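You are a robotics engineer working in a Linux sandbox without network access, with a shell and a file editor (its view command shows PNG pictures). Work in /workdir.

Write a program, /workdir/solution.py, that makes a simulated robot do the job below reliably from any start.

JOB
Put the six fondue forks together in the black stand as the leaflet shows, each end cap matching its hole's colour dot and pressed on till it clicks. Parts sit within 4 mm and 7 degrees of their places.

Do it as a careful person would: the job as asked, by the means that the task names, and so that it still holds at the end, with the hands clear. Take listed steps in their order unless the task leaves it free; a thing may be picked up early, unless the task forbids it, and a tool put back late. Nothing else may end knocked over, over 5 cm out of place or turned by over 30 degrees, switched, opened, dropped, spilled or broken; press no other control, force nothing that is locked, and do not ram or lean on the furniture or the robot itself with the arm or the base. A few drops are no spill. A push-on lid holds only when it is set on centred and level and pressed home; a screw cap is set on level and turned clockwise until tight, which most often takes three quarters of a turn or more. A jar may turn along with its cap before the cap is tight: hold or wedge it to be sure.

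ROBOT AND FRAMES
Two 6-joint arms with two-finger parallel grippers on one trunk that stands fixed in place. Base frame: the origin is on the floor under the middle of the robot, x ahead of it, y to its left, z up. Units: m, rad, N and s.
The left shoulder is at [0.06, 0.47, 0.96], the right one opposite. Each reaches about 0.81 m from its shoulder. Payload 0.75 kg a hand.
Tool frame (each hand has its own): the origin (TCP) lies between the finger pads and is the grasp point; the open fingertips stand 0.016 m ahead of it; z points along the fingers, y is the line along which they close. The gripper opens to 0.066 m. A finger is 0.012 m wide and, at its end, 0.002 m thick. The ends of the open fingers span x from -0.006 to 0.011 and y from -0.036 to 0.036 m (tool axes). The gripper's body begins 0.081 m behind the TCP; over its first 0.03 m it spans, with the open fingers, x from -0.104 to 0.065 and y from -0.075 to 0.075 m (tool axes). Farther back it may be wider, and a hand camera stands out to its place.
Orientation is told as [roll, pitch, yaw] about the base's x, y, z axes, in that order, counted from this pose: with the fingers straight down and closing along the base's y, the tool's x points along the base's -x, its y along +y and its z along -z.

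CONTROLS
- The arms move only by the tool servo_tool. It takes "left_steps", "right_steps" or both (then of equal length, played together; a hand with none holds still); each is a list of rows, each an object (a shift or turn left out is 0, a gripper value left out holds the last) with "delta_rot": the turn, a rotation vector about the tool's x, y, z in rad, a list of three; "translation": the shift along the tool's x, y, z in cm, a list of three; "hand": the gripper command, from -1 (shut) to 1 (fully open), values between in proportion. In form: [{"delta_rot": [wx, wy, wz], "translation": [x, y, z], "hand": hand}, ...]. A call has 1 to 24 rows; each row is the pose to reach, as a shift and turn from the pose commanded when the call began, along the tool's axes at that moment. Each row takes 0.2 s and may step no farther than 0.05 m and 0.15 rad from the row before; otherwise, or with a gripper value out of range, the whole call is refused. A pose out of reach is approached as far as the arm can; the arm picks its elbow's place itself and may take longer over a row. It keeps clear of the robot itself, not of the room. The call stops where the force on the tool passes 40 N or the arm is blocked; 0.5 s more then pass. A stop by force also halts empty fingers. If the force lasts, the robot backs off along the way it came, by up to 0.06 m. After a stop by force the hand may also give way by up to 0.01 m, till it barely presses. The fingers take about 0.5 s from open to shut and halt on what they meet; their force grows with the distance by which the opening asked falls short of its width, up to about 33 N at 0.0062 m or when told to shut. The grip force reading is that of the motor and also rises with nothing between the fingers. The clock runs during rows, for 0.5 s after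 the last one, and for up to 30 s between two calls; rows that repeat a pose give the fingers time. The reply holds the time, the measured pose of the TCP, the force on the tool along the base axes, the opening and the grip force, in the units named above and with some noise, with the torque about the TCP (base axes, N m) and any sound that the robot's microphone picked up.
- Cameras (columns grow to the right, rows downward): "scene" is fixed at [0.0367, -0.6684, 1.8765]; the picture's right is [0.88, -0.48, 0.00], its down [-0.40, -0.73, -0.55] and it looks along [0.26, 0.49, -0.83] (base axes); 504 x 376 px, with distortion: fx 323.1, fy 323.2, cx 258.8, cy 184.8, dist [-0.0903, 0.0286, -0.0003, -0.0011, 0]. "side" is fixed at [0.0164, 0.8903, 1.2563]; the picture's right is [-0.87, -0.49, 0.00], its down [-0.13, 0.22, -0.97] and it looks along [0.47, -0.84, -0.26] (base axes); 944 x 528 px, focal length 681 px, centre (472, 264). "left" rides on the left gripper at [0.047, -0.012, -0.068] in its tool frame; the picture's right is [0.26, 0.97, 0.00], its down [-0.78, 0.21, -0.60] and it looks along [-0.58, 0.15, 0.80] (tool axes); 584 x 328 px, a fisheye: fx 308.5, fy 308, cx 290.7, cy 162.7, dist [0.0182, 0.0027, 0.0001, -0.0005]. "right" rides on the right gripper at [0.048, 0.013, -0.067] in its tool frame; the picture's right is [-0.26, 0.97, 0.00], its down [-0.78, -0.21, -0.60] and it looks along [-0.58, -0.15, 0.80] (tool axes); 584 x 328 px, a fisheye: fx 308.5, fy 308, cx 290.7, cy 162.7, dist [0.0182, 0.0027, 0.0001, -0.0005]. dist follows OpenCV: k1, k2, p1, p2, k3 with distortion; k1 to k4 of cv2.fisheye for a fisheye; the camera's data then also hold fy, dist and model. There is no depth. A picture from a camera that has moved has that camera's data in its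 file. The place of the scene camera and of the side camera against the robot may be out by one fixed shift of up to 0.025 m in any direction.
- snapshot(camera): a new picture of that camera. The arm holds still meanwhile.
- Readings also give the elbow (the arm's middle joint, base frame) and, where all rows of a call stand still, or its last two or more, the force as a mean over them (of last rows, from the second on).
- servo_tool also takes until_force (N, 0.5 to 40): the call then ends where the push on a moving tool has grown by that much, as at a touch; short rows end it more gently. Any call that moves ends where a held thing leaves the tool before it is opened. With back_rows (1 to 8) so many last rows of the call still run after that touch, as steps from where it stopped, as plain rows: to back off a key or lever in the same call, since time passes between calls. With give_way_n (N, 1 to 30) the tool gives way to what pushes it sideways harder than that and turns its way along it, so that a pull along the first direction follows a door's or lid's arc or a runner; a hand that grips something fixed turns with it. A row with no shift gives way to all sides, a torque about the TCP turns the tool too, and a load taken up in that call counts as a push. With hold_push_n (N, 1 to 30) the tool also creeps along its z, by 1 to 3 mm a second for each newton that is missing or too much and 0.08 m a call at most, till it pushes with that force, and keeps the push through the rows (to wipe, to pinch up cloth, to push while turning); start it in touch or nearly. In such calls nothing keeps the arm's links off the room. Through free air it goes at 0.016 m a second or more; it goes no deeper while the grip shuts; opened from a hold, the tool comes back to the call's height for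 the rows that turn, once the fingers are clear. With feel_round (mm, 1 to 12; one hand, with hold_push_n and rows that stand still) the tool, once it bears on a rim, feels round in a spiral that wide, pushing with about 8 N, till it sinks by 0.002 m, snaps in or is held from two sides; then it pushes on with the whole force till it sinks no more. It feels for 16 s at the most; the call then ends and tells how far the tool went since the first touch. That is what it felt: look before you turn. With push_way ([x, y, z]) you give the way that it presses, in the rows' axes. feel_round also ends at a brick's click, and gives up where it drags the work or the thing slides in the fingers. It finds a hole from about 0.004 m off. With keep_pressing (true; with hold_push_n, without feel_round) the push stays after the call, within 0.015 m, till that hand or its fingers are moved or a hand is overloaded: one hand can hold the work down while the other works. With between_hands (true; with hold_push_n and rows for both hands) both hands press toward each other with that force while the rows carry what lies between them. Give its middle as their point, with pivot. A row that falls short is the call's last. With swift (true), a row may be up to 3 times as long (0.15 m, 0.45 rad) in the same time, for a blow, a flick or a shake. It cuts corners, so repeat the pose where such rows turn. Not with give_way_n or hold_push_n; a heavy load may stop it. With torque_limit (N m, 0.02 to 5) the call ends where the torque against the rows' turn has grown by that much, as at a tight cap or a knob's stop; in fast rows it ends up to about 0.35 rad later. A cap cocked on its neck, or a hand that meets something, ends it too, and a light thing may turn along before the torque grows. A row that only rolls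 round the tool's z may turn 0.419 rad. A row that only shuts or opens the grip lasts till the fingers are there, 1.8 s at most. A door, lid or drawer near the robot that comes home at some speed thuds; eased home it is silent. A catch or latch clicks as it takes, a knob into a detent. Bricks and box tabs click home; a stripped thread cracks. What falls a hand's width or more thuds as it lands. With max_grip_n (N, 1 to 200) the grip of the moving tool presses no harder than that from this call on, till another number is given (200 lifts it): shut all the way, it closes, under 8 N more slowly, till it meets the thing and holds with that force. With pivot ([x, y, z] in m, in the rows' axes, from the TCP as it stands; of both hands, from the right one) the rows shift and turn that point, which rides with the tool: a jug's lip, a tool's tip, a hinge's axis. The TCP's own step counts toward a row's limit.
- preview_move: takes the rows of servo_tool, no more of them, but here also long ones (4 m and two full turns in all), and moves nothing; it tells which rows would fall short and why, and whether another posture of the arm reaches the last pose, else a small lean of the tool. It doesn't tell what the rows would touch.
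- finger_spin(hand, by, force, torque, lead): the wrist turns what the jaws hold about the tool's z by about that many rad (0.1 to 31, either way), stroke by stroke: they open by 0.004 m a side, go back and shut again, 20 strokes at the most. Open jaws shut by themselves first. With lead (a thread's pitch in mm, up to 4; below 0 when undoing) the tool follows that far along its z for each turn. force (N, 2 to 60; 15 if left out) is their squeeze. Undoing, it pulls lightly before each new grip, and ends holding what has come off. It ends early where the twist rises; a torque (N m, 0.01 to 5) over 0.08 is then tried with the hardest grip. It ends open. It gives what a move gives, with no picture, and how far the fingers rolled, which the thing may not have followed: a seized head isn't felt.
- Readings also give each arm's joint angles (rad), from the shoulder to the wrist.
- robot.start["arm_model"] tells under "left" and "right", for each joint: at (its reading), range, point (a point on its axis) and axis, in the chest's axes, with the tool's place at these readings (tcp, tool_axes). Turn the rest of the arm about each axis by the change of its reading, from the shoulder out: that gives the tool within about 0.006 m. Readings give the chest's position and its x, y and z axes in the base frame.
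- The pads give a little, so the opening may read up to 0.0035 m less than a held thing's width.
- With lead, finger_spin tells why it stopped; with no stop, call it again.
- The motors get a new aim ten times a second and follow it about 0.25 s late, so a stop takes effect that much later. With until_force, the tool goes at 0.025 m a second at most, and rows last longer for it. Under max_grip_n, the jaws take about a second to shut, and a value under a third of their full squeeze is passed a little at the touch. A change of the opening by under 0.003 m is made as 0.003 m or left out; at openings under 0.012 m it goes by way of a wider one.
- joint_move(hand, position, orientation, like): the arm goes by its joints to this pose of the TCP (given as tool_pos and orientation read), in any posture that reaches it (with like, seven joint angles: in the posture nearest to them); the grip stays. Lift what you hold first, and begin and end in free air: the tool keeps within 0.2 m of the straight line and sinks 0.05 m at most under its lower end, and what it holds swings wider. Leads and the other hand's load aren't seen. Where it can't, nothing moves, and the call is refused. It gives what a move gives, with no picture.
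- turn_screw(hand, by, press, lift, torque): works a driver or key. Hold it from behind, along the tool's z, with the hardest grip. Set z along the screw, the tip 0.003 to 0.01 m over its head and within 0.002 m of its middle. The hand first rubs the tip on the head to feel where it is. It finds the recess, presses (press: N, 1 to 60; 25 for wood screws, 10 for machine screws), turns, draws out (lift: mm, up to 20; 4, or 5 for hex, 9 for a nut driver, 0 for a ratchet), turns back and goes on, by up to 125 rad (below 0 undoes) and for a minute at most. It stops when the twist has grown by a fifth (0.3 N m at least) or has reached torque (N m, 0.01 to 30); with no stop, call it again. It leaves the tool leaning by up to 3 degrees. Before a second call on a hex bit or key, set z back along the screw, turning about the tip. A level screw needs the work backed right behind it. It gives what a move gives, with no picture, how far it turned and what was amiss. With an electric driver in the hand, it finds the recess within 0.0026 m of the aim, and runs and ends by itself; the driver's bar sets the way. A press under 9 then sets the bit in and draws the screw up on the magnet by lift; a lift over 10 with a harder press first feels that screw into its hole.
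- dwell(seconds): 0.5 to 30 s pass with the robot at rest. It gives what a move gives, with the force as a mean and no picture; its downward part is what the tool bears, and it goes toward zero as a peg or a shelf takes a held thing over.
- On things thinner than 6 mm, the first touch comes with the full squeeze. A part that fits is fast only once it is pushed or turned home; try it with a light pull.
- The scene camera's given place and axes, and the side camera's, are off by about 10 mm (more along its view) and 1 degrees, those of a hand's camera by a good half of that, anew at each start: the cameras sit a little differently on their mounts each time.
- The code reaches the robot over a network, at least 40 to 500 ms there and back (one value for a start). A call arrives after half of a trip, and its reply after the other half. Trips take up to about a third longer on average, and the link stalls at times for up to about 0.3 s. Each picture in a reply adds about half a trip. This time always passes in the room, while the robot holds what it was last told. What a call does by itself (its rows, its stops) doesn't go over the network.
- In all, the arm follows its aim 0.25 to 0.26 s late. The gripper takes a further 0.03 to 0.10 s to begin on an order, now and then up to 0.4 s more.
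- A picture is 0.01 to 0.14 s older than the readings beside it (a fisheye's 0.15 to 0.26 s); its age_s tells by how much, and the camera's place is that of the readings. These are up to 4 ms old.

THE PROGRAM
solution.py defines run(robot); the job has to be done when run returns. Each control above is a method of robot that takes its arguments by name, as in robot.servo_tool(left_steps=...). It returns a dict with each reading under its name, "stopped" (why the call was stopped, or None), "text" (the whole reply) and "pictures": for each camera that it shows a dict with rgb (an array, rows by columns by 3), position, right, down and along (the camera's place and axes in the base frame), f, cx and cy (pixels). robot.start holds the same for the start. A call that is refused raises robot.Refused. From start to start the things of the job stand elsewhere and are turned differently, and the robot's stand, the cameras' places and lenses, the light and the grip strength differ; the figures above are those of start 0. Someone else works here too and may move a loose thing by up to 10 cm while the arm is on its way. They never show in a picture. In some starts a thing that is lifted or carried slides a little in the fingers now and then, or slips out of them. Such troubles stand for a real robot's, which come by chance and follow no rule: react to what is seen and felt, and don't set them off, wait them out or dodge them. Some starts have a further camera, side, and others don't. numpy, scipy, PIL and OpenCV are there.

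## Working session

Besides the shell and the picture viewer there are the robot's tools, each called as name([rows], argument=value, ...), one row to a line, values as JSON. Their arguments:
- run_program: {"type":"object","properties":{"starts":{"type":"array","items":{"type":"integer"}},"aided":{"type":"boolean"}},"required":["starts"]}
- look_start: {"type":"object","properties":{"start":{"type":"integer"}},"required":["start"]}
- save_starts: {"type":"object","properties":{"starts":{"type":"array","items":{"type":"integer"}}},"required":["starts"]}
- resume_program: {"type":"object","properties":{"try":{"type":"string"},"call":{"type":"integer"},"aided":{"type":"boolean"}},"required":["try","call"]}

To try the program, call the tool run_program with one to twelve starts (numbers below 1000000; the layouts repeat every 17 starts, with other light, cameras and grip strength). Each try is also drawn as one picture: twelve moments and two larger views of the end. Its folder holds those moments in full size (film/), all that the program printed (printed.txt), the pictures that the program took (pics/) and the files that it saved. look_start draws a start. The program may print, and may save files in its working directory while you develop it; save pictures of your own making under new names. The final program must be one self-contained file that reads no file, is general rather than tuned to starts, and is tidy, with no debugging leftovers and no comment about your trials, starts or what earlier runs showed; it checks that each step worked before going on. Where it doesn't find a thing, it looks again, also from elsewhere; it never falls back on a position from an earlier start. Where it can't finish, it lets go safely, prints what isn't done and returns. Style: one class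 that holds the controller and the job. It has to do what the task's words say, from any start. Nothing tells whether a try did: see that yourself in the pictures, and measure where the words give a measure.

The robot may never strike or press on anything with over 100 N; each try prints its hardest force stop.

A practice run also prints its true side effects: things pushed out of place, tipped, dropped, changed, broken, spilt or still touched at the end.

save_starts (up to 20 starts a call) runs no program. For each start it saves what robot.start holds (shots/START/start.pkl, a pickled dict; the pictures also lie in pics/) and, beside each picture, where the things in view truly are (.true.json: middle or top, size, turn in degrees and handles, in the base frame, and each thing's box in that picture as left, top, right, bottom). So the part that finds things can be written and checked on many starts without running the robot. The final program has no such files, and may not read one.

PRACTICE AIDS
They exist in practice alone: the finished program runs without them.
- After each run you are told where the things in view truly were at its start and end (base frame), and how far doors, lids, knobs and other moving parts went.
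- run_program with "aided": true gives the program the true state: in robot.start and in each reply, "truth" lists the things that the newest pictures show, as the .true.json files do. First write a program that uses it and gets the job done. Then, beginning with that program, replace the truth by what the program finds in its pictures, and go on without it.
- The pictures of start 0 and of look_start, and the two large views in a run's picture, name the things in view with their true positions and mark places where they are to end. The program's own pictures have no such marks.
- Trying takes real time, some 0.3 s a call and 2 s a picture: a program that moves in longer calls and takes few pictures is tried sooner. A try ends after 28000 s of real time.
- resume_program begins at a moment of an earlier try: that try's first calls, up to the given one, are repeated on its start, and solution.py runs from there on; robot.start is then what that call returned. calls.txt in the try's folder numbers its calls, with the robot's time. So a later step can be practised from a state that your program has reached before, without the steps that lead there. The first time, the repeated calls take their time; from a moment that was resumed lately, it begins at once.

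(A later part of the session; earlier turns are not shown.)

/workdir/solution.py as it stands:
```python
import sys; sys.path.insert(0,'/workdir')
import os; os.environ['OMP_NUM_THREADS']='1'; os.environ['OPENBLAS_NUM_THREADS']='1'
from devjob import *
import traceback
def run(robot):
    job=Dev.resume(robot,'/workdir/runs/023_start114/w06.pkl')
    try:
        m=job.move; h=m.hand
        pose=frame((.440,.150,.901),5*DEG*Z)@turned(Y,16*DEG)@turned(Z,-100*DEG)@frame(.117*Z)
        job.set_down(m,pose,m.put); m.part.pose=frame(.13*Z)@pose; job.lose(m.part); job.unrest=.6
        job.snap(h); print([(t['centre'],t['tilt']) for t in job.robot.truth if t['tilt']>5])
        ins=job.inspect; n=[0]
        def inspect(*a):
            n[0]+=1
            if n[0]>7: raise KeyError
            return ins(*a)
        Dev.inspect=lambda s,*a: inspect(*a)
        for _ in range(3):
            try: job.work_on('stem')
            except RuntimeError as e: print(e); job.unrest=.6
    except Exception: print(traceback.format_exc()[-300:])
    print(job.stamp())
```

```bash
cd /workdir && cat src/a_geometry.py src/b_shapes.py src/e_looking.py
```

```text
"""Puts six fondue forks together in their stand: stems, then handles, then end caps.

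Things are found by fitting their outlines to the edges in the hand cameras' pictures.
The arms are calibrated on the stand. While one hand holds a part over its place, the
other hand's camera measures what is left of the offset.
"""
from itertools import product
from types import SimpleNamespace as Record

import cv2
import numpy as np
from numpy.linalg import inv, norm
from scipy.optimize import least_squares
from scipy.spatial import ConvexHull
from scipy.spatial.transform import Rotation

MM = 0.001
DEG = np.pi / 180
X, Y, Z = np.eye(3)
ZERO = np.zeros(3)


# ---------------------------------------------------------------- poses

def frame(at=ZERO, turn=ZERO):
    """Poses (4 x 4) from positions and rotation vectors."""
    at, turn = np.broadcast_arrays(np.asarray(at, float), np.asarray(turn, float))
    pose = np.tile(np.eye(4), at.shape[:-1] + (1, 1))
    matrices = Rotation.from_rotvec(turn.reshape(-1, 3).copy()).as_matrix()
    pose[..., :3, :3] = matrices.reshape(at.shape + (3,))
    pose[..., :3, 3] = at
    return pose


def turned(axis, angle):
    return frame(turn=np.multiply.outer(angle, axis))


def twist(pose):
    """Position and rotation vector of one pose."""
    return np.r_[pose[:3, 3], Rotation.from_matrix(pose[:3, :3]).as_rotvec()]


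def place(pose):
    return pose[..., :3, 3]


def carry(pose, points):
    """Points given in a pose's axes, told in the axes in which the pose is given."""
    if np.ndim(points) == 1:
        return pose[..., :3, :3] @ points + place(pose)
    return points @ np.swapaxes(pose[..., :3, :3], -1, -2) + place(pose)[..., None, :]


def unit(vectors):
    return vectors / (norm(vectors, axis=-1, keepdims=True) + 1e-12)


def swing(start, end):
    """The shortest rotation vector from one direction to another."""
    axis = np.cross(start, end)
    return unit(axis + 1e-9 * X) * np.arctan2(norm(axis), start @ end)


def about(point, turn=ZERO, shift=ZERO):
    """The motion that turns about a point and then shifts."""
    return frame(point + shift, turn) @ frame(-point)


# ---------------------------------------------------------------- arms

HANDS = ("left", "right")
OTHER = {"left": "right", "right": "left"}
SHOULDER = {"left": (0.06, 0.47, 0.96), "right": (0.06, -0.47, 0.96)}
READING_SIGN = {"left": np.array([-1, 1, 1, -1, 1, -1]), "right": np.ones(6)}
UPPER_ARM, ELBOW_CRANK, FOREARM, HAND = 0.30585, 0.1958, 0.3, 0.1997
CHAIN = ((Z, ZERO), (Y, ZERO),
         (Y, UPPER_ARM * (np.sin(ELBOW_CRANK) * X + np.cos(ELBOW_CRANK) * Z)),
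         (Z, FOREARM * Z), (Y, ZERO), (Z, HAND * Z))
JOINT_LOW = np.array([-2.9, -1.7, ELBOW_CRANK + 0.36, -2.9, 0.16, -2.9])
JOINT_HIGH = np.array([2.9, 1.17, 2.9, 2.9, 2.1, 2.9])
JOINT_FRICTION = np.array([5.5, 10, 9, 3, 2.5, 6]) * 1e-3
JOINT_SAG = np.array([0, 30, 33, 90, 45, 0]) * 1e-3
SHOULDER_SAG = 20e-3
JOINT_STIFFNESS = np.array([85, 235, 260, 62, 92, 20])
FINGERS_DOWN = turned(Y, np.pi)
FULL_OPENING = 0.066


def links(hand, joints):
    """The pose after each joint; the last one is the tool's."""
    pose, poses = frame(SHOULDER[hand]), []
    for index, (axis, ahead) in enumerate(CHAIN):
        pose = pose @ frame(ahead, joints[..., index, None] * axis)
        poses.append(pose)
    return poses


def tool_pose(hand, joints):
    return links(hand, joints)[-1]


def joints_for(hand, pose):
    """Joint angles for tool poses; out of reach, the elbow comes out straight."""
    x, y, z = np.moveaxis(carry(pose, -HAND * Z) - SHOULDER[hand], -1, 0)
    cosine = (x * x + y * y + z * z - UPPER_ARM ** 2 - FOREARM ** 2) / (2 * UPPER_ARM * FOREARM)
    bend = np.arccos(np.clip(cosine, -1, 1))
    pitch = np.arctan2(np.hypot(x, y), z) - np.arctan2(FOREARM * np.sin(bend),
                                                       UPPER_ARM + FOREARM * np.cos(bend))
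    yaw = np.arctan2(y, x)
    wrist = turned(Y, -pitch - bend) @ turned(Z, -yaw) @ pose
    return np.stack([yaw, pitch - ELBOW_CRANK, bend + ELBOW_CRANK,
                     np.arctan2(wrist[..., 1, 2], wrist[..., 0, 2]),
                     np.arccos(np.clip(wrist[..., 2, 2], -1, 1)),
                     np.arctan2(wrist[..., 2, 1], -wrist[..., 2, 0])], -1)


def levers(hand, joints, point):
    """How a point that rides with the tool moves with each joint (6 x 3)."""
    return np.array([np.cross(pose[:3, :3] @ axis, point - place(pose))
                     for pose, (axis, _) in zip(links(hand, joints), CHAIN)])


def sag(hand, joints):
    """How far each joint must be aimed past its place to bear the arm's weight."""
    poses = links(hand, joints)
    lift = JOINT_SAG * levers(hand, joints, carry(poses[-1], -HAND / 2 * Z))[:, 2]
    lift[1] += SHOULDER_SAG * levers(hand, joints, place(poses[2]))[1, 2]
    return lift


# ---------------------------------------------------------------- shapes (sizes in mm)
# An outline row holds a point, the line's direction there, the normals of the two faces
# that meet in it and, for the flank of a body round the z axis, its signed radius and taper.

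def line(start, end, face_a=ZERO, face_b=ZERO, step=6):
    start, end = np.array(start, float), np.array(end, float)
    count = max(2, round(norm(end - start) / step))
    points = start + np.outer((np.arange(count) + 0.5) / count, end - start)
    rest = np.r_[unit(end - start), face_a, face_b, 0, 0]
    return Record(outline=np.c_[points * MM, np.tile(rest, (count, 1))])


def flanks(low, high, radius, taper=0, step=4):
    rows = line(low * Z, high * Z, step=step).outline
    rows[:, 12], rows[:, 13] = radius * MM - taper * (rows[:, 2] - low * MM), taper
    return Record(outline=np.r_[rows, rows * np.where(np.arange(14) == 12, -1, 1)])


def ring(centre, radius, axis=Z, rim=False, count=12):
    angle = np.arange(count) * 2 * np.pi / count
    radial = np.outer(np.cos(angle), X) + np.outer(np.sin(angle), np.cross(axis, X))
    face = np.tile(axis, (count, 1))
    return Record(outline=np.c_[(np.array(centre) + radius * radial) * MM, np.cross(axis, radial),
                                face, radial if rim else face, np.zeros((count, 2))])


def hull(points):
    """A convex body that hides what is behind it."""
    points = np.array(points, float) * MM
    return Record(hulls=[np.unique(ConvexHull(points).equations.round(6), axis=0)])


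def prism(centre, size, rounding=0):
    """A box, with its upright edges rounded, that the arms keep clear of."""
    return Record(prisms=[np.r_[centre, np.array(size) / 2, rounding] * MM])


def shape(*pieces):
    outlines = [piece.outline for piece in pieces if hasattr(piece, "outline")]
    return Record(outline=np.vstack([np.zeros((0, 14))] + outlines),
                  hulls=sum((getattr(piece, "hulls", []) for piece in pieces), []),
                  prisms=sum((getattr(piece, "prisms", []) for piece in pieces), []))


def corners(centre, size):
    return np.array(list(product((-0.5, 0.5), repeat=3))) * size + centre


def box(centre, size, step=8):
    half, edges = np.array(size) / 2, []
    for (along, a, b), i, j in product(((X, Y, Z), (Y, Z, X), (Z, X, Y)), (-1, 1), (-1, 1)):
        middle = centre + half * (i * a + j * b)
        edges.append(line(middle - half * along, middle + half * along, i * a, j * b, step=step))
    return shape(*edges, hull(corners(centre, size)), prism(centre, size))


def rod(low, high, radius, step=4):
    octagon = ring(ZERO, radius, count=8).outline[:, :3] / MM
    return shape(flanks(low, high, radius, step=step), hull(np.r_[octagon + low * Z, octagon + high * Z]),
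                 prism((low + high) / 2 * Z, (2 * radius, 2 * radius, high - low), radius))


COUNTER_TOP = 0.9
PITCH = 42
ROW = (np.arange(6) - 2.5) * PITCH
STAND_HOLES = np.array([(x, 0, 140) for x in ROW])
STAND_DOTS = STAND_HOLES - 14.7 * Y
STAND_FRONT_DOTS = STAND_HOLES - 22.8 * Y - 8.2 * Z
RACK_HOLES = np.array([(x, y, 130.3) for x in (-40, 0, 40) for y in (-21, 21)])
BOARD_SPOTS = np.array([(x, 22.5, 12) for x in ROW])

STAND = shape(box((0, 0, 7), (279.6, 68.2, 14)), box((0, 0, 132.3), (276, 45.5, 15.4)),
              *(box((x, 0, 69.3), (10.8, 28, 110.6)) for x in (-131.7, 131.7)),
              *(ring(hole, 5.2, count=8) for hole in STAND_HOLES),
              *(ring(dot, 7) for dot in STAND_DOTS),
              *(ring(dot, 7, -Y) for dot in STAND_FRONT_DOTS))
RACK = shape(box((0, 0, 3.5), (131.6, 83.5, 7)), box((0, 0, 122.2), (131.6, 83.5, 16.2)),
             *(box((x, 0, 60.5), (10.5, 83.5, 107)) for x in (-60.55, 60.55)))
BOARD = shape(box((0, 0, 6), (259.6, 84.2, 12)), *(prism(spot + 9 * Z, (4, 4, 18), 2) for spot in BOARD_SPOTS))
LEAFLET_LEAN = -30 * DEG
LEAFLET_CORNERS = [(0, 0, 0), (0, 0, 308), (-424, 0, 308), (-424, 0, 0)]
LEAFLET = shape(*(line(LEAFLET_CORNERS[i - 1], LEAFLET_CORNERS[i], step=12) for i in range(4)),
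                hull(corners((-212, 2, 154), (424, 3, 308))), prism((-212, 30, 154), (430, 66, 314)))
STEM = shape(rod(11.3, 103, 2.1), rod(0, 11.3, 7.45, 3), rod(-18, 0, 3.5), rod(-95, -18, 1.5),
             ring(11.3 * Z, 7.45, Z, True), ring(ZERO, 7.45, -Z, True),
             line(103 * Z - X, 103 * Z + X), prism(-106 * Z, (7, 7, 22), 3.5))
HANDLE = shape(rod(0, 82, 7.3), ring(82 * Z, 7.3, Z, True, 16), ring(ZERO, 7.3, -Z, True, 16))
CAP = shape(rod(0, 13, 7.4, 2.2), flanks(13, 16, 7.4, 0.6, 1), ring(16 * Z, 5.6, Z, True, 16),
            ring(ZERO, 7.4, -Z, True, 16), ring(ZERO, 3.6, -Z, count=8), prism(14.5 * Z, (14, 14, 3), 7))


# One finger, in the tool's axes, with y counted outward from the pad.
FINGER = shape(
    line((9, -0.1, 14.7), (-1.5, -0.2, 14.7), step=1.5),
    *(line(start, end, step=3) for start, end in (
        ((9, -0.1, 14.7), (10.15, 1.13, 4.7)), ((10.15, 1.13, 4.7), (17.63, 5.48, -35.3)),
        ((-1.5, -0.2, 14.7), (-5.14, 0.82, 4.8)), ((-5.14, 0.82, 4.8), (-19.94, 4.86, -37.3)),
        ((8.2, 1.9, 14.7), (17.21, 21.39, -30.3)), ((1.91, 1.82, -3.2), (9.79, 5.81, -43.3)),
        ((1.91, 1.82, -3.2), (-10.62, 5.28, -37.3)))),
    hull([(x, y, 15.2) for x in (-2, 9.5) for y in (-0.3, 2.4)]
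         + [(x, y, -43) for x in (-23, 19.7) for y in (5.6, 27.5)]),
    hull([(x, y, z) for x, z in ((-23, -41), (19, -37), (29, -45), (32, -57), (24, -78), (-23, -78))
          for y in (6, 33)]))
GRIPPER = shape(hull(corners((0, 0, -93), (44, 150, 26))), hull(corners((0, 0, -170), (64, 64, 130))),
                hull(corners((-65, 0, -110), (80, 44, 44))))
# The hand camera's housing and bracket, in the camera's axes.
CAMERA = shape(hull(np.r_[corners((0, 0, -11), (24, 24, 20)), corners((0, 38, -12), (12, 4, 12))]))
# Balls (x, y, z, radius) that stand in for the hand when room is checked.
FINGER_BALLS = MM * np.array(
    [(x, 1 + 0.27 * back, 15 - back, 1.2 + 0.16 * back) for back in (1, 6, 12, 20, 30, 42)
     for x in np.linspace(-0.7 - 0.24 * back, 8.2 + 0.06 * back, 3)]
    + [(x, 20, z, 19) for x in (-6, 17) for z in (-50, -68)])
GRIPPER_BALLS = MM * np.array(
    [(0, y, -93, 26) for y in (-54, -20, 20, 54)] + [(47, y, -84, 20) for y in (-10, 10)]
    + [(-80, 0, -108, 32), (-45, 0, -118, 22), (0, 0, -130, 42), (0, 0, -165, 45), (0, 0, -200, 48)])
FOREARM_BALLS = MM * np.array([(0, 0, z, 48) for z in range(0, 300, 50)])

# The counter, the cooking things at its back and the robot's trunk; then the room still unexplored.
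KITCHEN = shape(prism((500, 0, 450), (2000, 3000, 900)), prism((830, 0, 950), (400, 3000, 140)),
                prism((650, -950, 950), (600, 800, 200)), prism((-320, 0, 1400), (500, 500, 1000)))
UNEXPLORED = shape(prism((860, 0, 1050), (1000, 1800, 360)), prism((800, 0, 950), (1050, 1800, 200)))
JUICER = shape(prism((0, 0, 44), (136, 136, 88), 68), prism((25, -100, 32), (80, 80, 64), 40),
               prism((112, 0, 11), (304, 430, 22)))
LIME_HEIGHT = 62 * MM
CAP_LEVEL = shape(prism((760, 0, 900), (1000, 1800, 58)))


PAD = np.array([3.5, 0, 8.5]) * MM
UNDERSIDE, UNDERSIDE_SLOPE = np.array([11.5, 0, -2]) * MM, 10.6 * DEG
STAND_OFF = 45 * MM
HOVER = 15 * MM
TIGHT = 0.06
# For each measurement of a held part: the directions, from the line of sight, in which to feel for its place.
HOPS = ((), (0, 180), (90, 270), (0, 180), (45, 225), (135, 315))
YAWS = turned(Z, np.arange(0, 360, 6) * DEG)


def grip(along, steepest=75, back=0, aside=0, play=15, worth=1):
    """A way to hold a part: tool poses in the part's axes, by tilt and by turn about its axis.
    The pads lie this far along the axis, drawn back and aside, and open by play more than its width."""
    tilts = turned(Y, (90 + np.arange(0, steepest + 1, 7.5)) * DEG)[:, None]
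    poses = frame(along * MM * Z) @ YAWS @ tilts @ frame(-PAD - (aside * X + back * Z) * MM)
    return Record(poses=poses, play=play * MM, worth=worth)


# How each kind of part is handled. seat: where it ends, along the stem from the stand's top;
# end, middle: its leading end and its middle along its own axis; depth: how far it goes on
# or in; bite: from how far on it counts as entered; play: how far off centre it may start;
# width: its thickness where it is held; lift: how far it is first raised; turns: directions
# tried for it lying; stops: places on the board where it may be stood for a while;
# swatch: points at which its colour is read.
PARTS = {
    "stem": Record(shape=STEM, seat=0, end=-117 * MM, middle=-7 * MM, depth=117 * MM, bite=5 * MM,
                   play=1 * MM, width=4.2 * MM, lift=130 * MM, turns=72,
                   grips=[grip(50), grip(70), grip(88), grip(40, back=4, worth=0.25)]),
    "handle": Record(shape=HANDLE, seat=11.3 * MM, end=0, middle=41 * MM, depth=91.7 * MM, bite=5 * MM,
                     play=0.6 * MM, width=15 * MM, lift=35 * MM, turns=36, stops=BOARD_SPOTS - 14 * Y,
                     swatch=np.vstack([corners(z * Z, (6, 6, 10)) for z in (20, 41, 62)]),
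                     grips=[grip(45), grip(60), grip(72), grip(50, back=4, worth=0.25)]),
    "cap": Record(shape=CAP, seat=94.3 * MM, end=0, middle=8 * MM, depth=8.7 * MM, bite=3 * MM,
                  play=0.6 * MM, width=15 * MM, lift=18 * MM, turns=24, stops=BOARD_SPOTS - 38 * Y,
                  swatch=corners(8 * Z, (6, 6, 6)),
                  grips=[grip(9, 135), grip(11.5, 135), grip(8, 135, back=4, play=11, worth=0.25),
                         *(grip(11.5, 135, 3, aside, 9, 0.15) for aside in (-2, 2))]),
}


def stances(kind):
    """How a part may rest over a point of a level top: upright first, then lying."""
    yaws = np.arange(PARTS[kind].turns) * 2 * np.pi / PARTS[kind].turns
    lying = frame(7.3 * MM * Z, np.outer(yaws, Z)) @ turned(Y, np.pi / 2) @ frame(-PARTS[kind].middle * Z)
    return lying if kind == "stem" else np.r_[[frame()], lying]


def middle_of(part):
    return carry(part.pose, PARTS[part.kind].middle * Z)


def is_fallen(part):
    return part.pose[2, 2] < 0.99


def is_low(part):
    return middle_of(part)[2] < COUNTER_TOP + 35 * MM


def distance_to(thing, points, within=0.075):
    """Signed distance from points to a thing's prisms; 1 for points well away from it."""
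    prisms, local = np.array(thing.shape.prisms), carry(inv(thing.pose), points)
    near = ((local > (prisms[:, :3] - prisms[:, 3:6]).min(0) - within)
            & (local < (prisms[:, :3] + prisms[:, 3:6]).max(0) + within)).all(-1)
    (x, y, z), nearest, result = local[near].T, 1.0, np.ones(near.shape)
    for cx, cy, cz, hx, hy, hz, rounding in prisms if near.any() else ():
        a, b, c = abs(x - cx) - hx + rounding, abs(y - cy) - hy + rounding, abs(z - cz) - hz
        for other, less in ((b, rounding), (c, 0)):
            outside = np.sqrt(np.maximum(a, 0) ** 2 + np.maximum(other, 0) ** 2)
            a = outside + np.minimum(np.maximum(a, other), 0) - less
        nearest = np.minimum(nearest, a)
    result[near] = nearest
    return result

    # ------------------------------------------------------------ looking

    def snap(self, hand):
        """A picture from a hand at rest, placed by the calibrated joint readings."""
        self.take_reply(self.robot.dwell(seconds=1.0))
        arm = self.arms[hand]
        view = read_view(self.new_name("view"), self.robot.snapshot(camera=hand)["pictures"][hand])
        view.hand, view.read = hand, self.joints(hand) - arm.offset
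        if arm.lens is None:
            self.calibrate_mount(view)
        view.pose = self.tool(hand) @ arm.mount
        view.own_hand = self.hand_things(hand, inv(arm.mount))
        view.other_hand = self.hand_things(OTHER[hand], self.tool(OTHER[hand]))
        self.mask_fingers(view)
        if self.opening(hand) > 0.06:
            arm.lens = Record(focal=view.focal, bend=view.bend, centre=view.centre, pose=arm.mount,
                              free=cv2.erode(view.free, np.ones((25, 25), np.uint8), borderValue=0))
        return view

    def calibrate_mount(self, view):
        """Finds where the camera sits on its hand from the fingers in its picture."""
        arm, fingers = self.arms[view.hand], self.hand_things(view.hand, frame())[:2]
        tries = []
        for _ in range(3):
            view.pose = arm.mount
            for shift, turn in ((5, 0.6), (1.5, 0.3)):
                search([view], fingers, [freedom([view], view.pose, shift, turn)], [], self.rng, 5000)
            fit([view], fingers, [freedom([view], view.pose, 3, 0.4)], [])
            tries.append((agreement([view], fingers, []), view.pose))
        arm.mount = max(tries, key=lambda pair: pair[0])[1]

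    @staticmethod
    def mask_fingers(view):
        """Marks the pixels that the hand's own fingers cover."""
        pixels = np.dstack(np.meshgrid(*(np.arange(0, size, 4) for size in view.size))) + 1.5
        plane = (pixels.reshape(-1, 2) - view.centre) / view.focal
        angle = norm(plane, axis=1, keepdims=True)
        rays = np.c_[unit(plane) * np.sin(angle), np.cos(angle)]
        covered = hidden(view.own_hand, ZERO, 0.2 * rays)
        covered = cv2.dilate(covered.reshape(pixels.shape[:2]).astype(np.uint8), np.ones((2, 2), np.uint8))
        view.free = 1 - cv2.resize(covered, tuple(view.size), interpolation=cv2.INTER_NEAREST)
        view.fields.clear()

    def look(self, hand, targets, distances, prefer, other_at=(), ignore=()):
        """Moves a hand to the most preferred pose that shows all targets, and takes a picture.
        prefer rates rows of joint angles and camera places."""
        arm, rng, count = self.arms[hand], self.rng, 12000
        targets, other_at = np.atleast_2d(targets), [self.joints(OTHER[hand]), *other_at]
        yaw, tilt, roll = rng.uniform((-100, -5, -60), (100, 100, 60), (count, 3)).T * DEG
        tools = turned(Z, yaw) @ turned(Y, np.pi / 2 + tilt) @ turned(Z, roll)
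        rays = unit(rng.uniform((-0.35, -0.45, 1), (0.35, 0.25, 1), (count, 3)))
        aimed = carry(arm.mount, rays * rng.uniform(*distances, (count, 1)))
        tools = frame(targets.mean(0)) @ tools @ frame(-aimed)
        joints = joints_for(hand, tools)
        shown = sample(arm.lens.free, project(arm.lens, carry(inv(tools), targets))).all(1)
        usable = shown & (self.joint_margin(hand, joints) > 0.08)
        if not usable.any():
            return None
        joints, eyes = joints[usable], place(tools[usable] @ arm.mount)
        order = np.argsort(-prefer(joints, eyes))
        blockers = [thing for thing in self.things if thing not in ignore]
        blockers += self.hand_things(OTHER[hand], self.tool(OTHER[hand]))
        failures = 0
        for some in np.array_split(order, len(order) // 100 + 1):
            for index in some[self.room(hand, joints[some], FULL_OPENING, other_at=other_at) > 0.02]:
                if failures < 6 and not hidden(blockers, eyes[index], targets).any():
                    path = self.route(hand, joints[index], 25)
                    if path:
                        self.travel(hand, joints[index], path)
                        if self.opening(hand) < 0.06:
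                            self.set_opening(hand, FULL_OPENING)
                        return self.snap(hand)
                    failures += 1
        return None

    # ------------------------------------------------------------ calibration

    def register(self, view, shift, turn, steps=(0,)):
        """Measures a view's pose against the stand; gives whether the stand shows clearly.
        The row of holes repeats, so the pose may be tried some steps along it as well."""
        guess, tries = view.pose, []
        for step in steps:
            view.pose = frame(step * PITCH * MM * self.stand.pose[:3, 0]) @ guess
            for share in (1, 0.25):
                search([view], self.landmarks(), [freedom([view], view.pose, share * shift, share * turn)],
                       self.things, self.rng)
            self.refine(view)
            tries.append((view.quality, view.pose))
        view.pose = max(tries, key=lambda pair: pair[0])[1]
        return self.refine(view)

    def landmarks(self):
        return [thing for thing in self.things if thing.kind in ("stand", "board", "rack", "handle")]

    def refine(self, view):
        spread = fit([view], self.landmarks(), [freedom([view], view.pose, 10, 2)], self.things)
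        floor = np.diag(np.repeat([0.5 * MM, 0.06 * DEG], 3) ** 2)
        view.weight = np.linalg.cholesky(inv(spread + floor)).T
        view.to_stand = inv(view.pose) @ self.stand.pose
        view.quality = agreement([view], self.landmarks(), self.things, 200)
        return view.quality > 0.3

    def calibrate(self, views):
        """Fits the joint offsets of both arms and the stand's pose to registered views."""
        def stand_pose(values):
            return frame((*values[12:14], COUNTER_TOP), values[14] * Z)

        def cameras(values, hand):
            reads = np.array([view.read for view in views if view.hand == hand]).reshape(-1, 6)
            offset = values[:12].reshape(2, 6)[HANDS.index(hand)]
            return tool_pose(hand, reads + offset) @ self.arms[hand].mount

        def misses(values):
            poses = inv(stand_pose(values)) @ np.concatenate([cameras(values, hand) for hand in HANDS])
            return np.concatenate([view.weight @ twist(view.to_stand @ pose) for view, pose in zip(views, poses)]
                                  + [values[:12] / (2.5 * DEG)])

        views = sorted(views, key=lambda view: view.hand)
        start = np.r_[self.arms["left"].offset, self.arms["right"].offset, twist(self.stand.pose)[[0, 1, 5]]]
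        values = least_squares(misses, start, loss="soft_l1", f_scale=2, x_scale=0.01).x
        self.arms["left"].offset, self.arms["right"].offset = values[:12].reshape(2, 6)
        motion = stand_pose(values) @ inv(self.stand.pose)
        for thing in self.things[2:]:
            thing.pose = motion @ thing.pose
        for view in views:
            view.pose = self.stand.pose @ inv(view.to_stand)

    def find_stand(self, hand):
        """Looks over the counter from above till the stand shows; gives that view."""
        spots = [np.array([0.5, y, 1.02]) for y in (0.03, 0.18, -0.12, 0.33, -0.27)]
        if self.stand:
            spots.insert(0, carry(self.stand.pose, 0.12 * Z))
        else:
            self.stand = self.add("stand", STAND, frame())
        for spot in spots:
            view = self.overlook(hand, spot, (0.3, 0.42))
            if view:
                known, guess, best = self.stand.pose, view.pose, None
                for self.stand.pose in dot_rows(view):
                    view.pose = guess
                    if self.register(view, 12, 2, (-1, 0, 1)) and (best is None or view.quality > best.quality):
                        best = Record(**vars(view))
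                self.stand.pose = guess @ best.to_stand if best else known
                if best:
                    return best
        raise RuntimeError("the stand was not found")

    def stand_views(self, hand, views, count, distances):
        """Adds views of the stand from postures unlike the earlier ones, calibrating with each."""
        def unlike(joints, eyes):
            earlier = np.array([view.read for view in views if view.hand == hand])
            apart = norm((joints[:, None] - earlier) * (2, 2, 1.5, 1, 1, 0.7), axis=2).min(1)
            rays = unit(eyes - targets.mean(0)) @ self.stand.pose[:3, :3]
            return apart - 5 * np.maximum(0, 0.45 + rays[:, 1]) - 5 * np.maximum(0, 0.2 - rays[:, 2])

        for _ in range(count):
            targets = carry(self.stand.pose, np.r_[STAND_DOTS[[0, 2, 3, 5]] + 2 * Z, [60 * Z]] * MM)
            view = self.look(hand, targets, distances, unlike)
            rough = sum(earlier.hand == hand for earlier in views) < 3
            if view and self.register(view, *((12, 2.5, (-1, 0, 1)) if rough else (5, 0.8))):
                views.append(view)
                self.calibrate(views)
```

```bash
cd /workdir && cp job.py solution.py && cp job.py keep/job_v035.py && cp -r src keep/src_v035 && python3 -c "
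import ast,sys
s=open('solution.py').read(); ast.parse(s); print(len(s.splitlines()), max(map(len,s.splitlines())))
import solution" && df -h /workdir | tail -1
```

```text
1785 117
/dev/vda        252G  9.7G   72G  12% /
```

run_program(starts=[118,119,120,121,122,123])

```text
start 118: the program ran to its end; ended at 4193 s after 1639 calls; force stops 1, the hardest at 40 N; side effects: none; picture: runs/035_start118/film.png
truly, at the start (base frame, m): fork stand middle [0.499, 0.066, 0.97], turned -103.0 degrees; fork stem middle [0.433, -0.144, 1.023], turned -95.0 degrees; fork handle middle [0.394, 0.186, 0.953], turned -90.0 degrees; fork stem middle [0.475, -0.148, 1.023], turned -95.0 degrees; fork handle middle [0.395, 0.144, 0.953], turned -90.0 degrees; fork stem middle [0.43, -0.184, 1.023], turned -95.0 degrees; fork handle middle [0.395, 0.102, 0.953], turned -90.0 degrees; fork stem middle [0.472, -0.188, 1.023], turned -95.0 degrees; fork handle middle [0.395, 0.06, 0.953], turned -90.0 degrees; fork stem middle [0.426, -0.224, 1.023], turned -95.0 degrees; fork handle middle [0.396, 0.018, 0.953], turned -90.0 degrees; fork stem middle [0.468, -0.228, 1.023], turned -95.0 degrees; fork handle middle [0.396, -0.024, 0.953], turned -90.0 degrees; end cap middle [0.349, 0.06, 0.92], turned -90.0 degrees; end cap middle [0.35, -0.024, 0.92], turned -90.0 degrees; end cap middle [0.303, 0.153, 0.908], turned 41.0 degrees
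truly, at the end (base frame, m): fork stand middle [0.499, 0.066, 0.97], turned -103.0 degrees; fork stem middle [0.523, 0.168, 1.033], turned -57.0 degrees; fork handle middle [0.523, 0.168, 1.093], turned -78.0 degrees; fork stem middle [0.514, 0.127, 1.033], turned -62.0 degrees; fork handle middle [0.495, 0.045, 1.093], turned -88.0 degrees; fork stem middle [0.494, 0.045, 1.033], turned -41.0 degrees; fork handle middle [0.504, 0.085, 1.093], turned 3.0 degrees; fork stem middle [0.475, -0.037, 1.033], turned -62.0 degrees; fork handle middle [0.514, 0.128, 1.093], turned -44.0 degrees; fork stem middle [0.504, 0.086, 1.033], turned -43.0 degrees; fork handle middle [0.485, 0.004, 1.093], turned -49.0 degrees; fork stem middle [0.485, 0.004, 1.033], turned -58.0 degrees; fork handle middle [0.476, -0.037, 1.093], turned -52.0 degrees; end cap middle [0.523, 0.168, 1.143], turned -91.0 degrees; end cap middle [0.506, 0.11, 1.047], turned 96.0 degrees; end cap middle [0.504, 0.086, 1.143], turned 38.0 degrees
Trying again: a move ended early: out of reach.
Trying again: a move ended early: stopped in row 18 (left hand): the force on the tool passed its limit at 40 N (the readings are from after the stop); the commanded pose is now the measured one.
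Trying again: the left arm finds no clear way.
Trying again: a cap does not click.
Trying again: a cap does not click.
Trying again: a cap does not click.
Trying again: a cap does not click.
Trying again: a cap was not found.
Trying again: a cap was not found.
Trying again: a cap was not found.
Trying again: a cap was not found.
Trying again: a cap was not found.
Not finished: a cap was not found.
Fork 2 lacks its cap.

start 119: the program ran to its end; ended at 1791 s after 832 calls; force stops 0; side effects: none; picture: runs/035_start119/film.png
truly, at the start (base frame, m): fork stand middle [0.505, -0.01, 0.97], turned -90.0 degrees; fork stem middle [0.406, -0.243, 1.023], turned -66.0 degrees; fork handle middle [0.386, 0.118, 0.953], turned -87.0 degrees; fork stem middle [0.445, -0.226, 1.023], turned -66.0 degrees; fork handle middle [0.388, 0.076, 0.953], turned -87.0 degrees; fork stem middle [0.423, -0.279, 1.023], turned -66.0 degrees; fork handle middle [0.39, 0.034, 0.953], turned -87.0 degrees; fork stem middle [0.461, -0.262, 1.023], turned -66.0 degrees; fork handle middle [0.392, -0.008, 0.953], turned -87.0 degrees; fork stem middle [0.439, -0.316, 1.023], turned -66.0 degrees; fork handle middle [0.394, -0.05, 0.953], turned -87.0 degrees; fork stem middle [0.477, -0.299, 1.023], turned -66.0 degrees; fork handle middle [0.396, -0.092, 0.953], turned -87.0 degrees; end cap middle [0.346, -0.011, 0.92], turned -87.0 degrees; end cap middle [0.351, -0.095, 0.92], turned -87.0 degrees; end cap middle [0.319, 0.186, 0.908], turned -13.0 degrees
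truly, at the end (base frame, m): fork stand middle [0.505, -0.01, 0.97], turned -90.0 degrees; fork stem middle [0.505, 0.095, 1.033], turned 0.0 degrees; fork handle middle [0.506, 0.095, 1.093], turned -65.0 degrees; fork stem middle [0.505, -0.073, 1.033], turned -31.0 degrees; fork handle middle [0.506, 0.053, 1.093], turned -73.0 degrees; fork stem middle [0.505, 0.053, 1.033], turned -15.0 degrees; fork handle middle [0.505, 0.011, 1.093], turned -81.0 degrees; fork stem middle [0.505, -0.115, 1.033], turned -86.0 degrees; fork handle middle [0.505, -0.116, 1.093], turned -61.0 degrees; fork stem middle [0.505, 0.011, 1.033], turned -16.0 degrees; fork handle middle [0.505, -0.074, 1.093], turned -63.0 degrees; fork stem middle [0.505, -0.031, 1.033], turned -75.0 degrees; fork handle middle [0.505, -0.031, 1.093], turned -73.0 degrees; end cap middle [0.505, 0.095, 1.143], turned -112.0 degrees; end cap middle [0.505, 0.053, 1.143], turned -83.0 degrees; end cap middle [0.505, 0.011, 1.143], turned -144.0 degrees
Trying again: no cap can be brought to its place.
All six forks are together and every cap has clicked.

start 120: the program ran to its end; ended at 2069 s after 856 calls; force stops 0; side effects: none; picture: runs/035_start120/film.png
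truly, at the start (base frame, m): fork stand middle [0.485, 0.093, 0.97], turned -97.0 degrees; fork stem middle [0.449, -0.153, 1.023], turned -114.0 degrees; fork handle middle [0.366, 0.203, 0.953], turned -91.0 degrees; fork stem middle [0.487, -0.169, 1.023], turned -114.0 degrees; fork handle middle [0.365, 0.161, 0.953], turned -91.0 degrees; fork stem middle [0.433, -0.189, 1.023], turned -114.0 degrees; fork handle middle [0.364, 0.119, 0.953], turned -91.0 degrees; fork stem middle [0.471, -0.206, 1.023], turned -114.0 degrees; fork handle middle [0.363, 0.077, 0.953], turned -91.0 degrees; fork stem middle [0.417, -0.226, 1.023], turned -114.0 degrees; fork handle middle [0.362, 0.035, 0.953], turned -91.0 degrees; fork stem middle [0.455, -0.243, 1.023], turned -114.0 degrees; fork handle middle [0.361, -0.007, 0.953], turned -91.0 degrees; end cap middle [0.317, 0.078, 0.92], turned -91.0 degrees; end cap middle [0.315, -0.006, 0.92], turned -91.0 degrees; end cap middle [0.319, 0.254, 0.908], turned 29.0 degrees
truly, at the end (base frame, m): fork stand middle [0.485, 0.093, 0.97], turned -97.0 degrees; fork stem middle [0.488, 0.113, 1.033], turned -89.0 degrees; fork handle middle [0.483, 0.072, 1.093], turned -44.0 degrees; fork stem middle [0.483, 0.072, 1.033], turned -67.0 degrees; fork handle middle [0.479, 0.03, 1.093], turned -78.0 degrees; fork stem middle [0.493, 0.155, 1.033], turned -50.0 degrees; fork handle middle [0.488, 0.113, 1.093], turned 12.0 degrees; fork stem middle [0.497, 0.197, 1.033], turned -52.0 degrees; fork handle middle [0.493, 0.155, 1.093], turned -17.0 degrees; fork stem middle [0.473, -0.011, 1.033], turned -67.0 degrees; fork handle middle [0.498, 0.197, 1.093], turned -9.0 degrees; fork stem middle [0.478, 0.03,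 1.033], turned -91.0 degrees; fork handle middle [0.474, -0.011, 1.093], turned -51.0 degrees; end cap middle [0.497, 0.197, 1.143], turned -158.0 degrees; end cap middle [0.493, 0.155, 1.143], turned -109.0 degrees; end cap middle [0.488, 0.113, 1.143], turned 48.0 degrees
All six forks are together and every cap has clicked.

start 121: the program ran to its end; ended at 1854 s after 954 calls; force stops 0; side effects: none; picture: runs/035_start121/film.png
truly, at the start (base frame, m): fork stand middle [0.555, 0.14, 0.97], turned -90.0 degrees; fork stem middle [0.444, -0.059, 1.023], turned -93.0 degrees; fork handle middle [0.425, 0.255, 0.953], turned -92.0 degrees; fork stem middle [0.486, -0.062, 1.023], turned -93.0 degrees; fork handle middle [0.424, 0.213, 0.953], turned -92.0 degrees; fork stem middle [0.442, -0.099, 1.023], turned -93.0 degrees; fork handle middle [0.423, 0.171, 0.953], turned -92.0 degrees; fork stem middle [0.484, -0.101, 1.023], turned -93.0 degrees; fork handle middle [0.422, 0.129, 0.953], turned -92.0 degrees; fork stem middle [0.44, -0.139, 1.023], turned -93.0 degrees; fork handle middle [0.42, 0.087, 0.953], turned -92.0 degrees; fork stem middle [0.482, -0.141, 1.023], turned -93.0 degrees; fork handle middle [0.419, 0.045, 0.953], turned -92.0 degrees; end cap middle [0.495, 0.132, 0.908], turned -119.0 degrees; end cap middle [0.373, 0.046, 0.92], turned -92.0 degrees; end cap middle [0.408, 0.31, 0.908], turned 180.0 degrees
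truly, at the end (base frame, m): fork stand middle [0.555, 0.14, 0.97], turned -90.0 degrees; fork stem middle [0.555, 0.077, 1.033], turned -22.0 degrees; fork handle middle [0.554, 0.034, 1.093], turned -42.0 degrees; fork stem middle [0.555, 0.161, 1.033], turned -85.0 degrees; fork handle middle [0.555, 0.078, 1.093], turned -36.0 degrees; fork stem middle [0.555, 0.119, 1.033], turned -80.0 degrees; fork handle middle [0.555, 0.118, 1.093], turned -31.0 degrees; fork stem middle [0.555, 0.245, 1.033], turned -34.0 degrees; fork handle middle [0.555, 0.16, 1.093], turned -14.0 degrees; fork stem middle [0.555, 0.203, 1.033], turned -55.0 degrees; fork handle middle [0.556, 0.203, 1.093], turned -13.0 degrees; fork stem middle [0.555, 0.035, 1.033], turned -32.0 degrees; fork handle middle [0.555, 0.245, 1.093], turned -35.0 degrees; end cap middle [0.555, 0.245, 1.143], turned -159.0 degrees; end cap middle [0.555, 0.203, 1.143], turned -121.0 degrees; end cap middle [0.555, 0.161, 1.143], turned 151.0 degrees
All six forks are together and every cap has clicked.

start 122: the program ran to its end; ended at 1815 s after 886 calls; force stops 0; side effects: none; picture: runs/035_start122/film.png
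truly, at the start (base frame, m): fork stand middle [0.505, 0.04, 0.97], turned -90.0 degrees; fork stem middle [0.377, -0.142, 1.023], turned -104.0 degrees; fork handle middle [0.373, 0.17, 0.953], turned -86.0 degrees; fork stem middle [0.417, -0.153, 1.023], turned -104.0 degrees; fork handle middle [0.376, 0.128, 0.953], turned -86.0 degrees; fork stem middle [0.367, -0.181, 1.023], turned -104.0 degrees; fork handle middle [0.378, 0.086, 0.953], turned -86.0 degrees; fork stem middle [0.408, -0.191, 1.023], turned -104.0 degrees; fork handle middle [0.381, 0.044, 0.953], turned -86.0 degrees; fork stem middle [0.357, -0.22, 1.023], turned -104.0 degrees; fork handle middle [0.383, 0.002, 0.953], turned -86.0 degrees; fork stem middle [0.398, -0.23, 1.023], turned -104.0 degrees; fork handle middle [0.386, -0.04, 0.953], turned -86.0 degrees; end cap middle [0.335, 0.041, 0.92], turned -86.0 degrees; end cap middle [0.331, -0.03, 0.92], turned 7.0 degrees; end cap middle [0.336, 0.253, 0.908], turned 66.0 degrees
truly, at the end (base frame, m): fork stand middle [0.505, 0.04, 0.97], turned -90.0 degrees; fork stem middle [0.505, -0.065, 1.033], turned -50.0 degrees; fork handle middle [0.506, 0.02, 1.093], turned -85.0 degrees; fork stem middle [0.505, 0.145, 1.033], turned -46.0 degrees; fork handle middle [0.506, 0.062, 1.093], turned -76.0 degrees; fork stem middle [0.505, 0.061, 1.033], turned -44.0 degrees; fork handle middle [0.505, 0.103, 1.093], turned -76.0 degrees; fork stem middle [0.505, 0.103, 1.033], turned -178.0 degrees; fork handle middle [0.506, 0.145, 1.093], turned -29.0 degrees; fork stem middle [0.505, -0.023, 1.033], turned -63.0 degrees; fork handle middle [0.506, -0.065, 1.093], turned -58.0 degrees; fork stem middle [0.505, 0.019, 1.033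], turned -84.0 degrees; fork handle middle [0.505, -0.023, 1.093], turned -64.0 degrees; end cap middle [0.505, 0.145, 1.143], turned -149.0 degrees; end cap middle [0.505, 0.103, 1.143], turned -9.0 degrees; end cap middle [0.505, 0.061, 1.143], turned -48.0 degrees
All six forks are together and every cap has clicked.

start 123: the program ran to its end; ended at 1599 s after 756 calls; force stops 0; side effects: none; picture: runs/035_start123/film.png
truly, at the start (base frame, m): fork stand middle [0.503, 0.176, 0.97], turned -89.0 degrees; fork stem middle [0.415, -0.03, 1.023], turned -88.0 degrees; fork handle middle [0.381, 0.284, 0.953], turned -90.0 degrees; fork stem middle [0.457, -0.028, 1.023], turned -88.0 degrees; fork handle middle [0.381, 0.242, 0.953], turned -90.0 degrees; fork stem middle [0.417, -0.07, 1.023], turned -88.0 degrees; fork handle middle [0.38, 0.2, 0.953], turned -90.0 degrees; fork stem middle [0.459, -0.068, 1.023], turned -88.0 degrees; fork handle middle [0.38, 0.158, 0.953], turned -90.0 degrees; fork stem middle [0.418, -0.11, 1.023], turned -88.0 degrees; fork handle middle [0.38, 0.116, 0.953], turned -90.0 degrees; fork stem middle [0.46, -0.108, 1.023], turned -88.0 degrees; fork handle middle [0.38, 0.074, 0.953], turned -90.0 degrees; end cap middle [0.346, 0.156, 0.92], turned -74.0 degrees; end cap middle [0.333, 0.062, 0.92], turned -52.0 degrees; end cap middle [0.33, 0.381, 0.908], turned 114.0 degrees
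truly, at the end (base frame, m): fork stand middle [0.503, 0.176, 0.97], turned -89.0 degrees; fork stem middle [0.504, 0.071, 1.033], turned -70.0 degrees; fork handle middle [0.505, 0.071, 1.093], turned -45.0 degrees; fork stem middle [0.503, 0.155, 1.033], turned -79.0 degrees; fork handle middle [0.505, 0.113, 1.093], turned -34.0 degrees; fork stem middle [0.504, 0.113, 1.033], turned -72.0 degrees; fork handle middle [0.504, 0.155, 1.093], turned -19.0 degrees; fork stem middle [0.503, 0.281, 1.033], turned -46.0 degrees; fork handle middle [0.504, 0.196, 1.093], turned -12.0 degrees; fork stem middle [0.503, 0.239, 1.033], turned -60.0 degrees; fork handle middle [0.503, 0.239, 1.093], turned -4.0 degrees; fork stem middle [0.503, 0.197, 1.033], turned -30.0 degrees; fork handle middle [0.502, 0.281, 1.093], turned -46.0 degrees; end cap middle [0.503, 0.281, 1.143], turned 161.0 degrees; end cap middle [0.503, 0.239, 1.143], turned -33.0 degrees; end cap middle [0.503, 0.197, 1.143], turned 103.0 degrees
All six forks are together and every cap has clicked.
```

```bash
cd /workdir && ls runs/035_start118 && grep -n -i "reach\|stopped\|snap\b\|click\|thud" runs/035_start118/calls.txt | cut -c1-260 | grep -v snapshot | head -40; head -5 runs/035_start118/calls.txt | cut -c1-300; ls runs/035_start118/pics | wc -l
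```

```text
calls.txt
film
film.png
pics
printed.txt
solution.py
1 1.0 s joint_move
2 4.3 s servo_tool
3 6.3 s dwell
4 6.7 s snapshot
5 8.2 s joint_move
588
```

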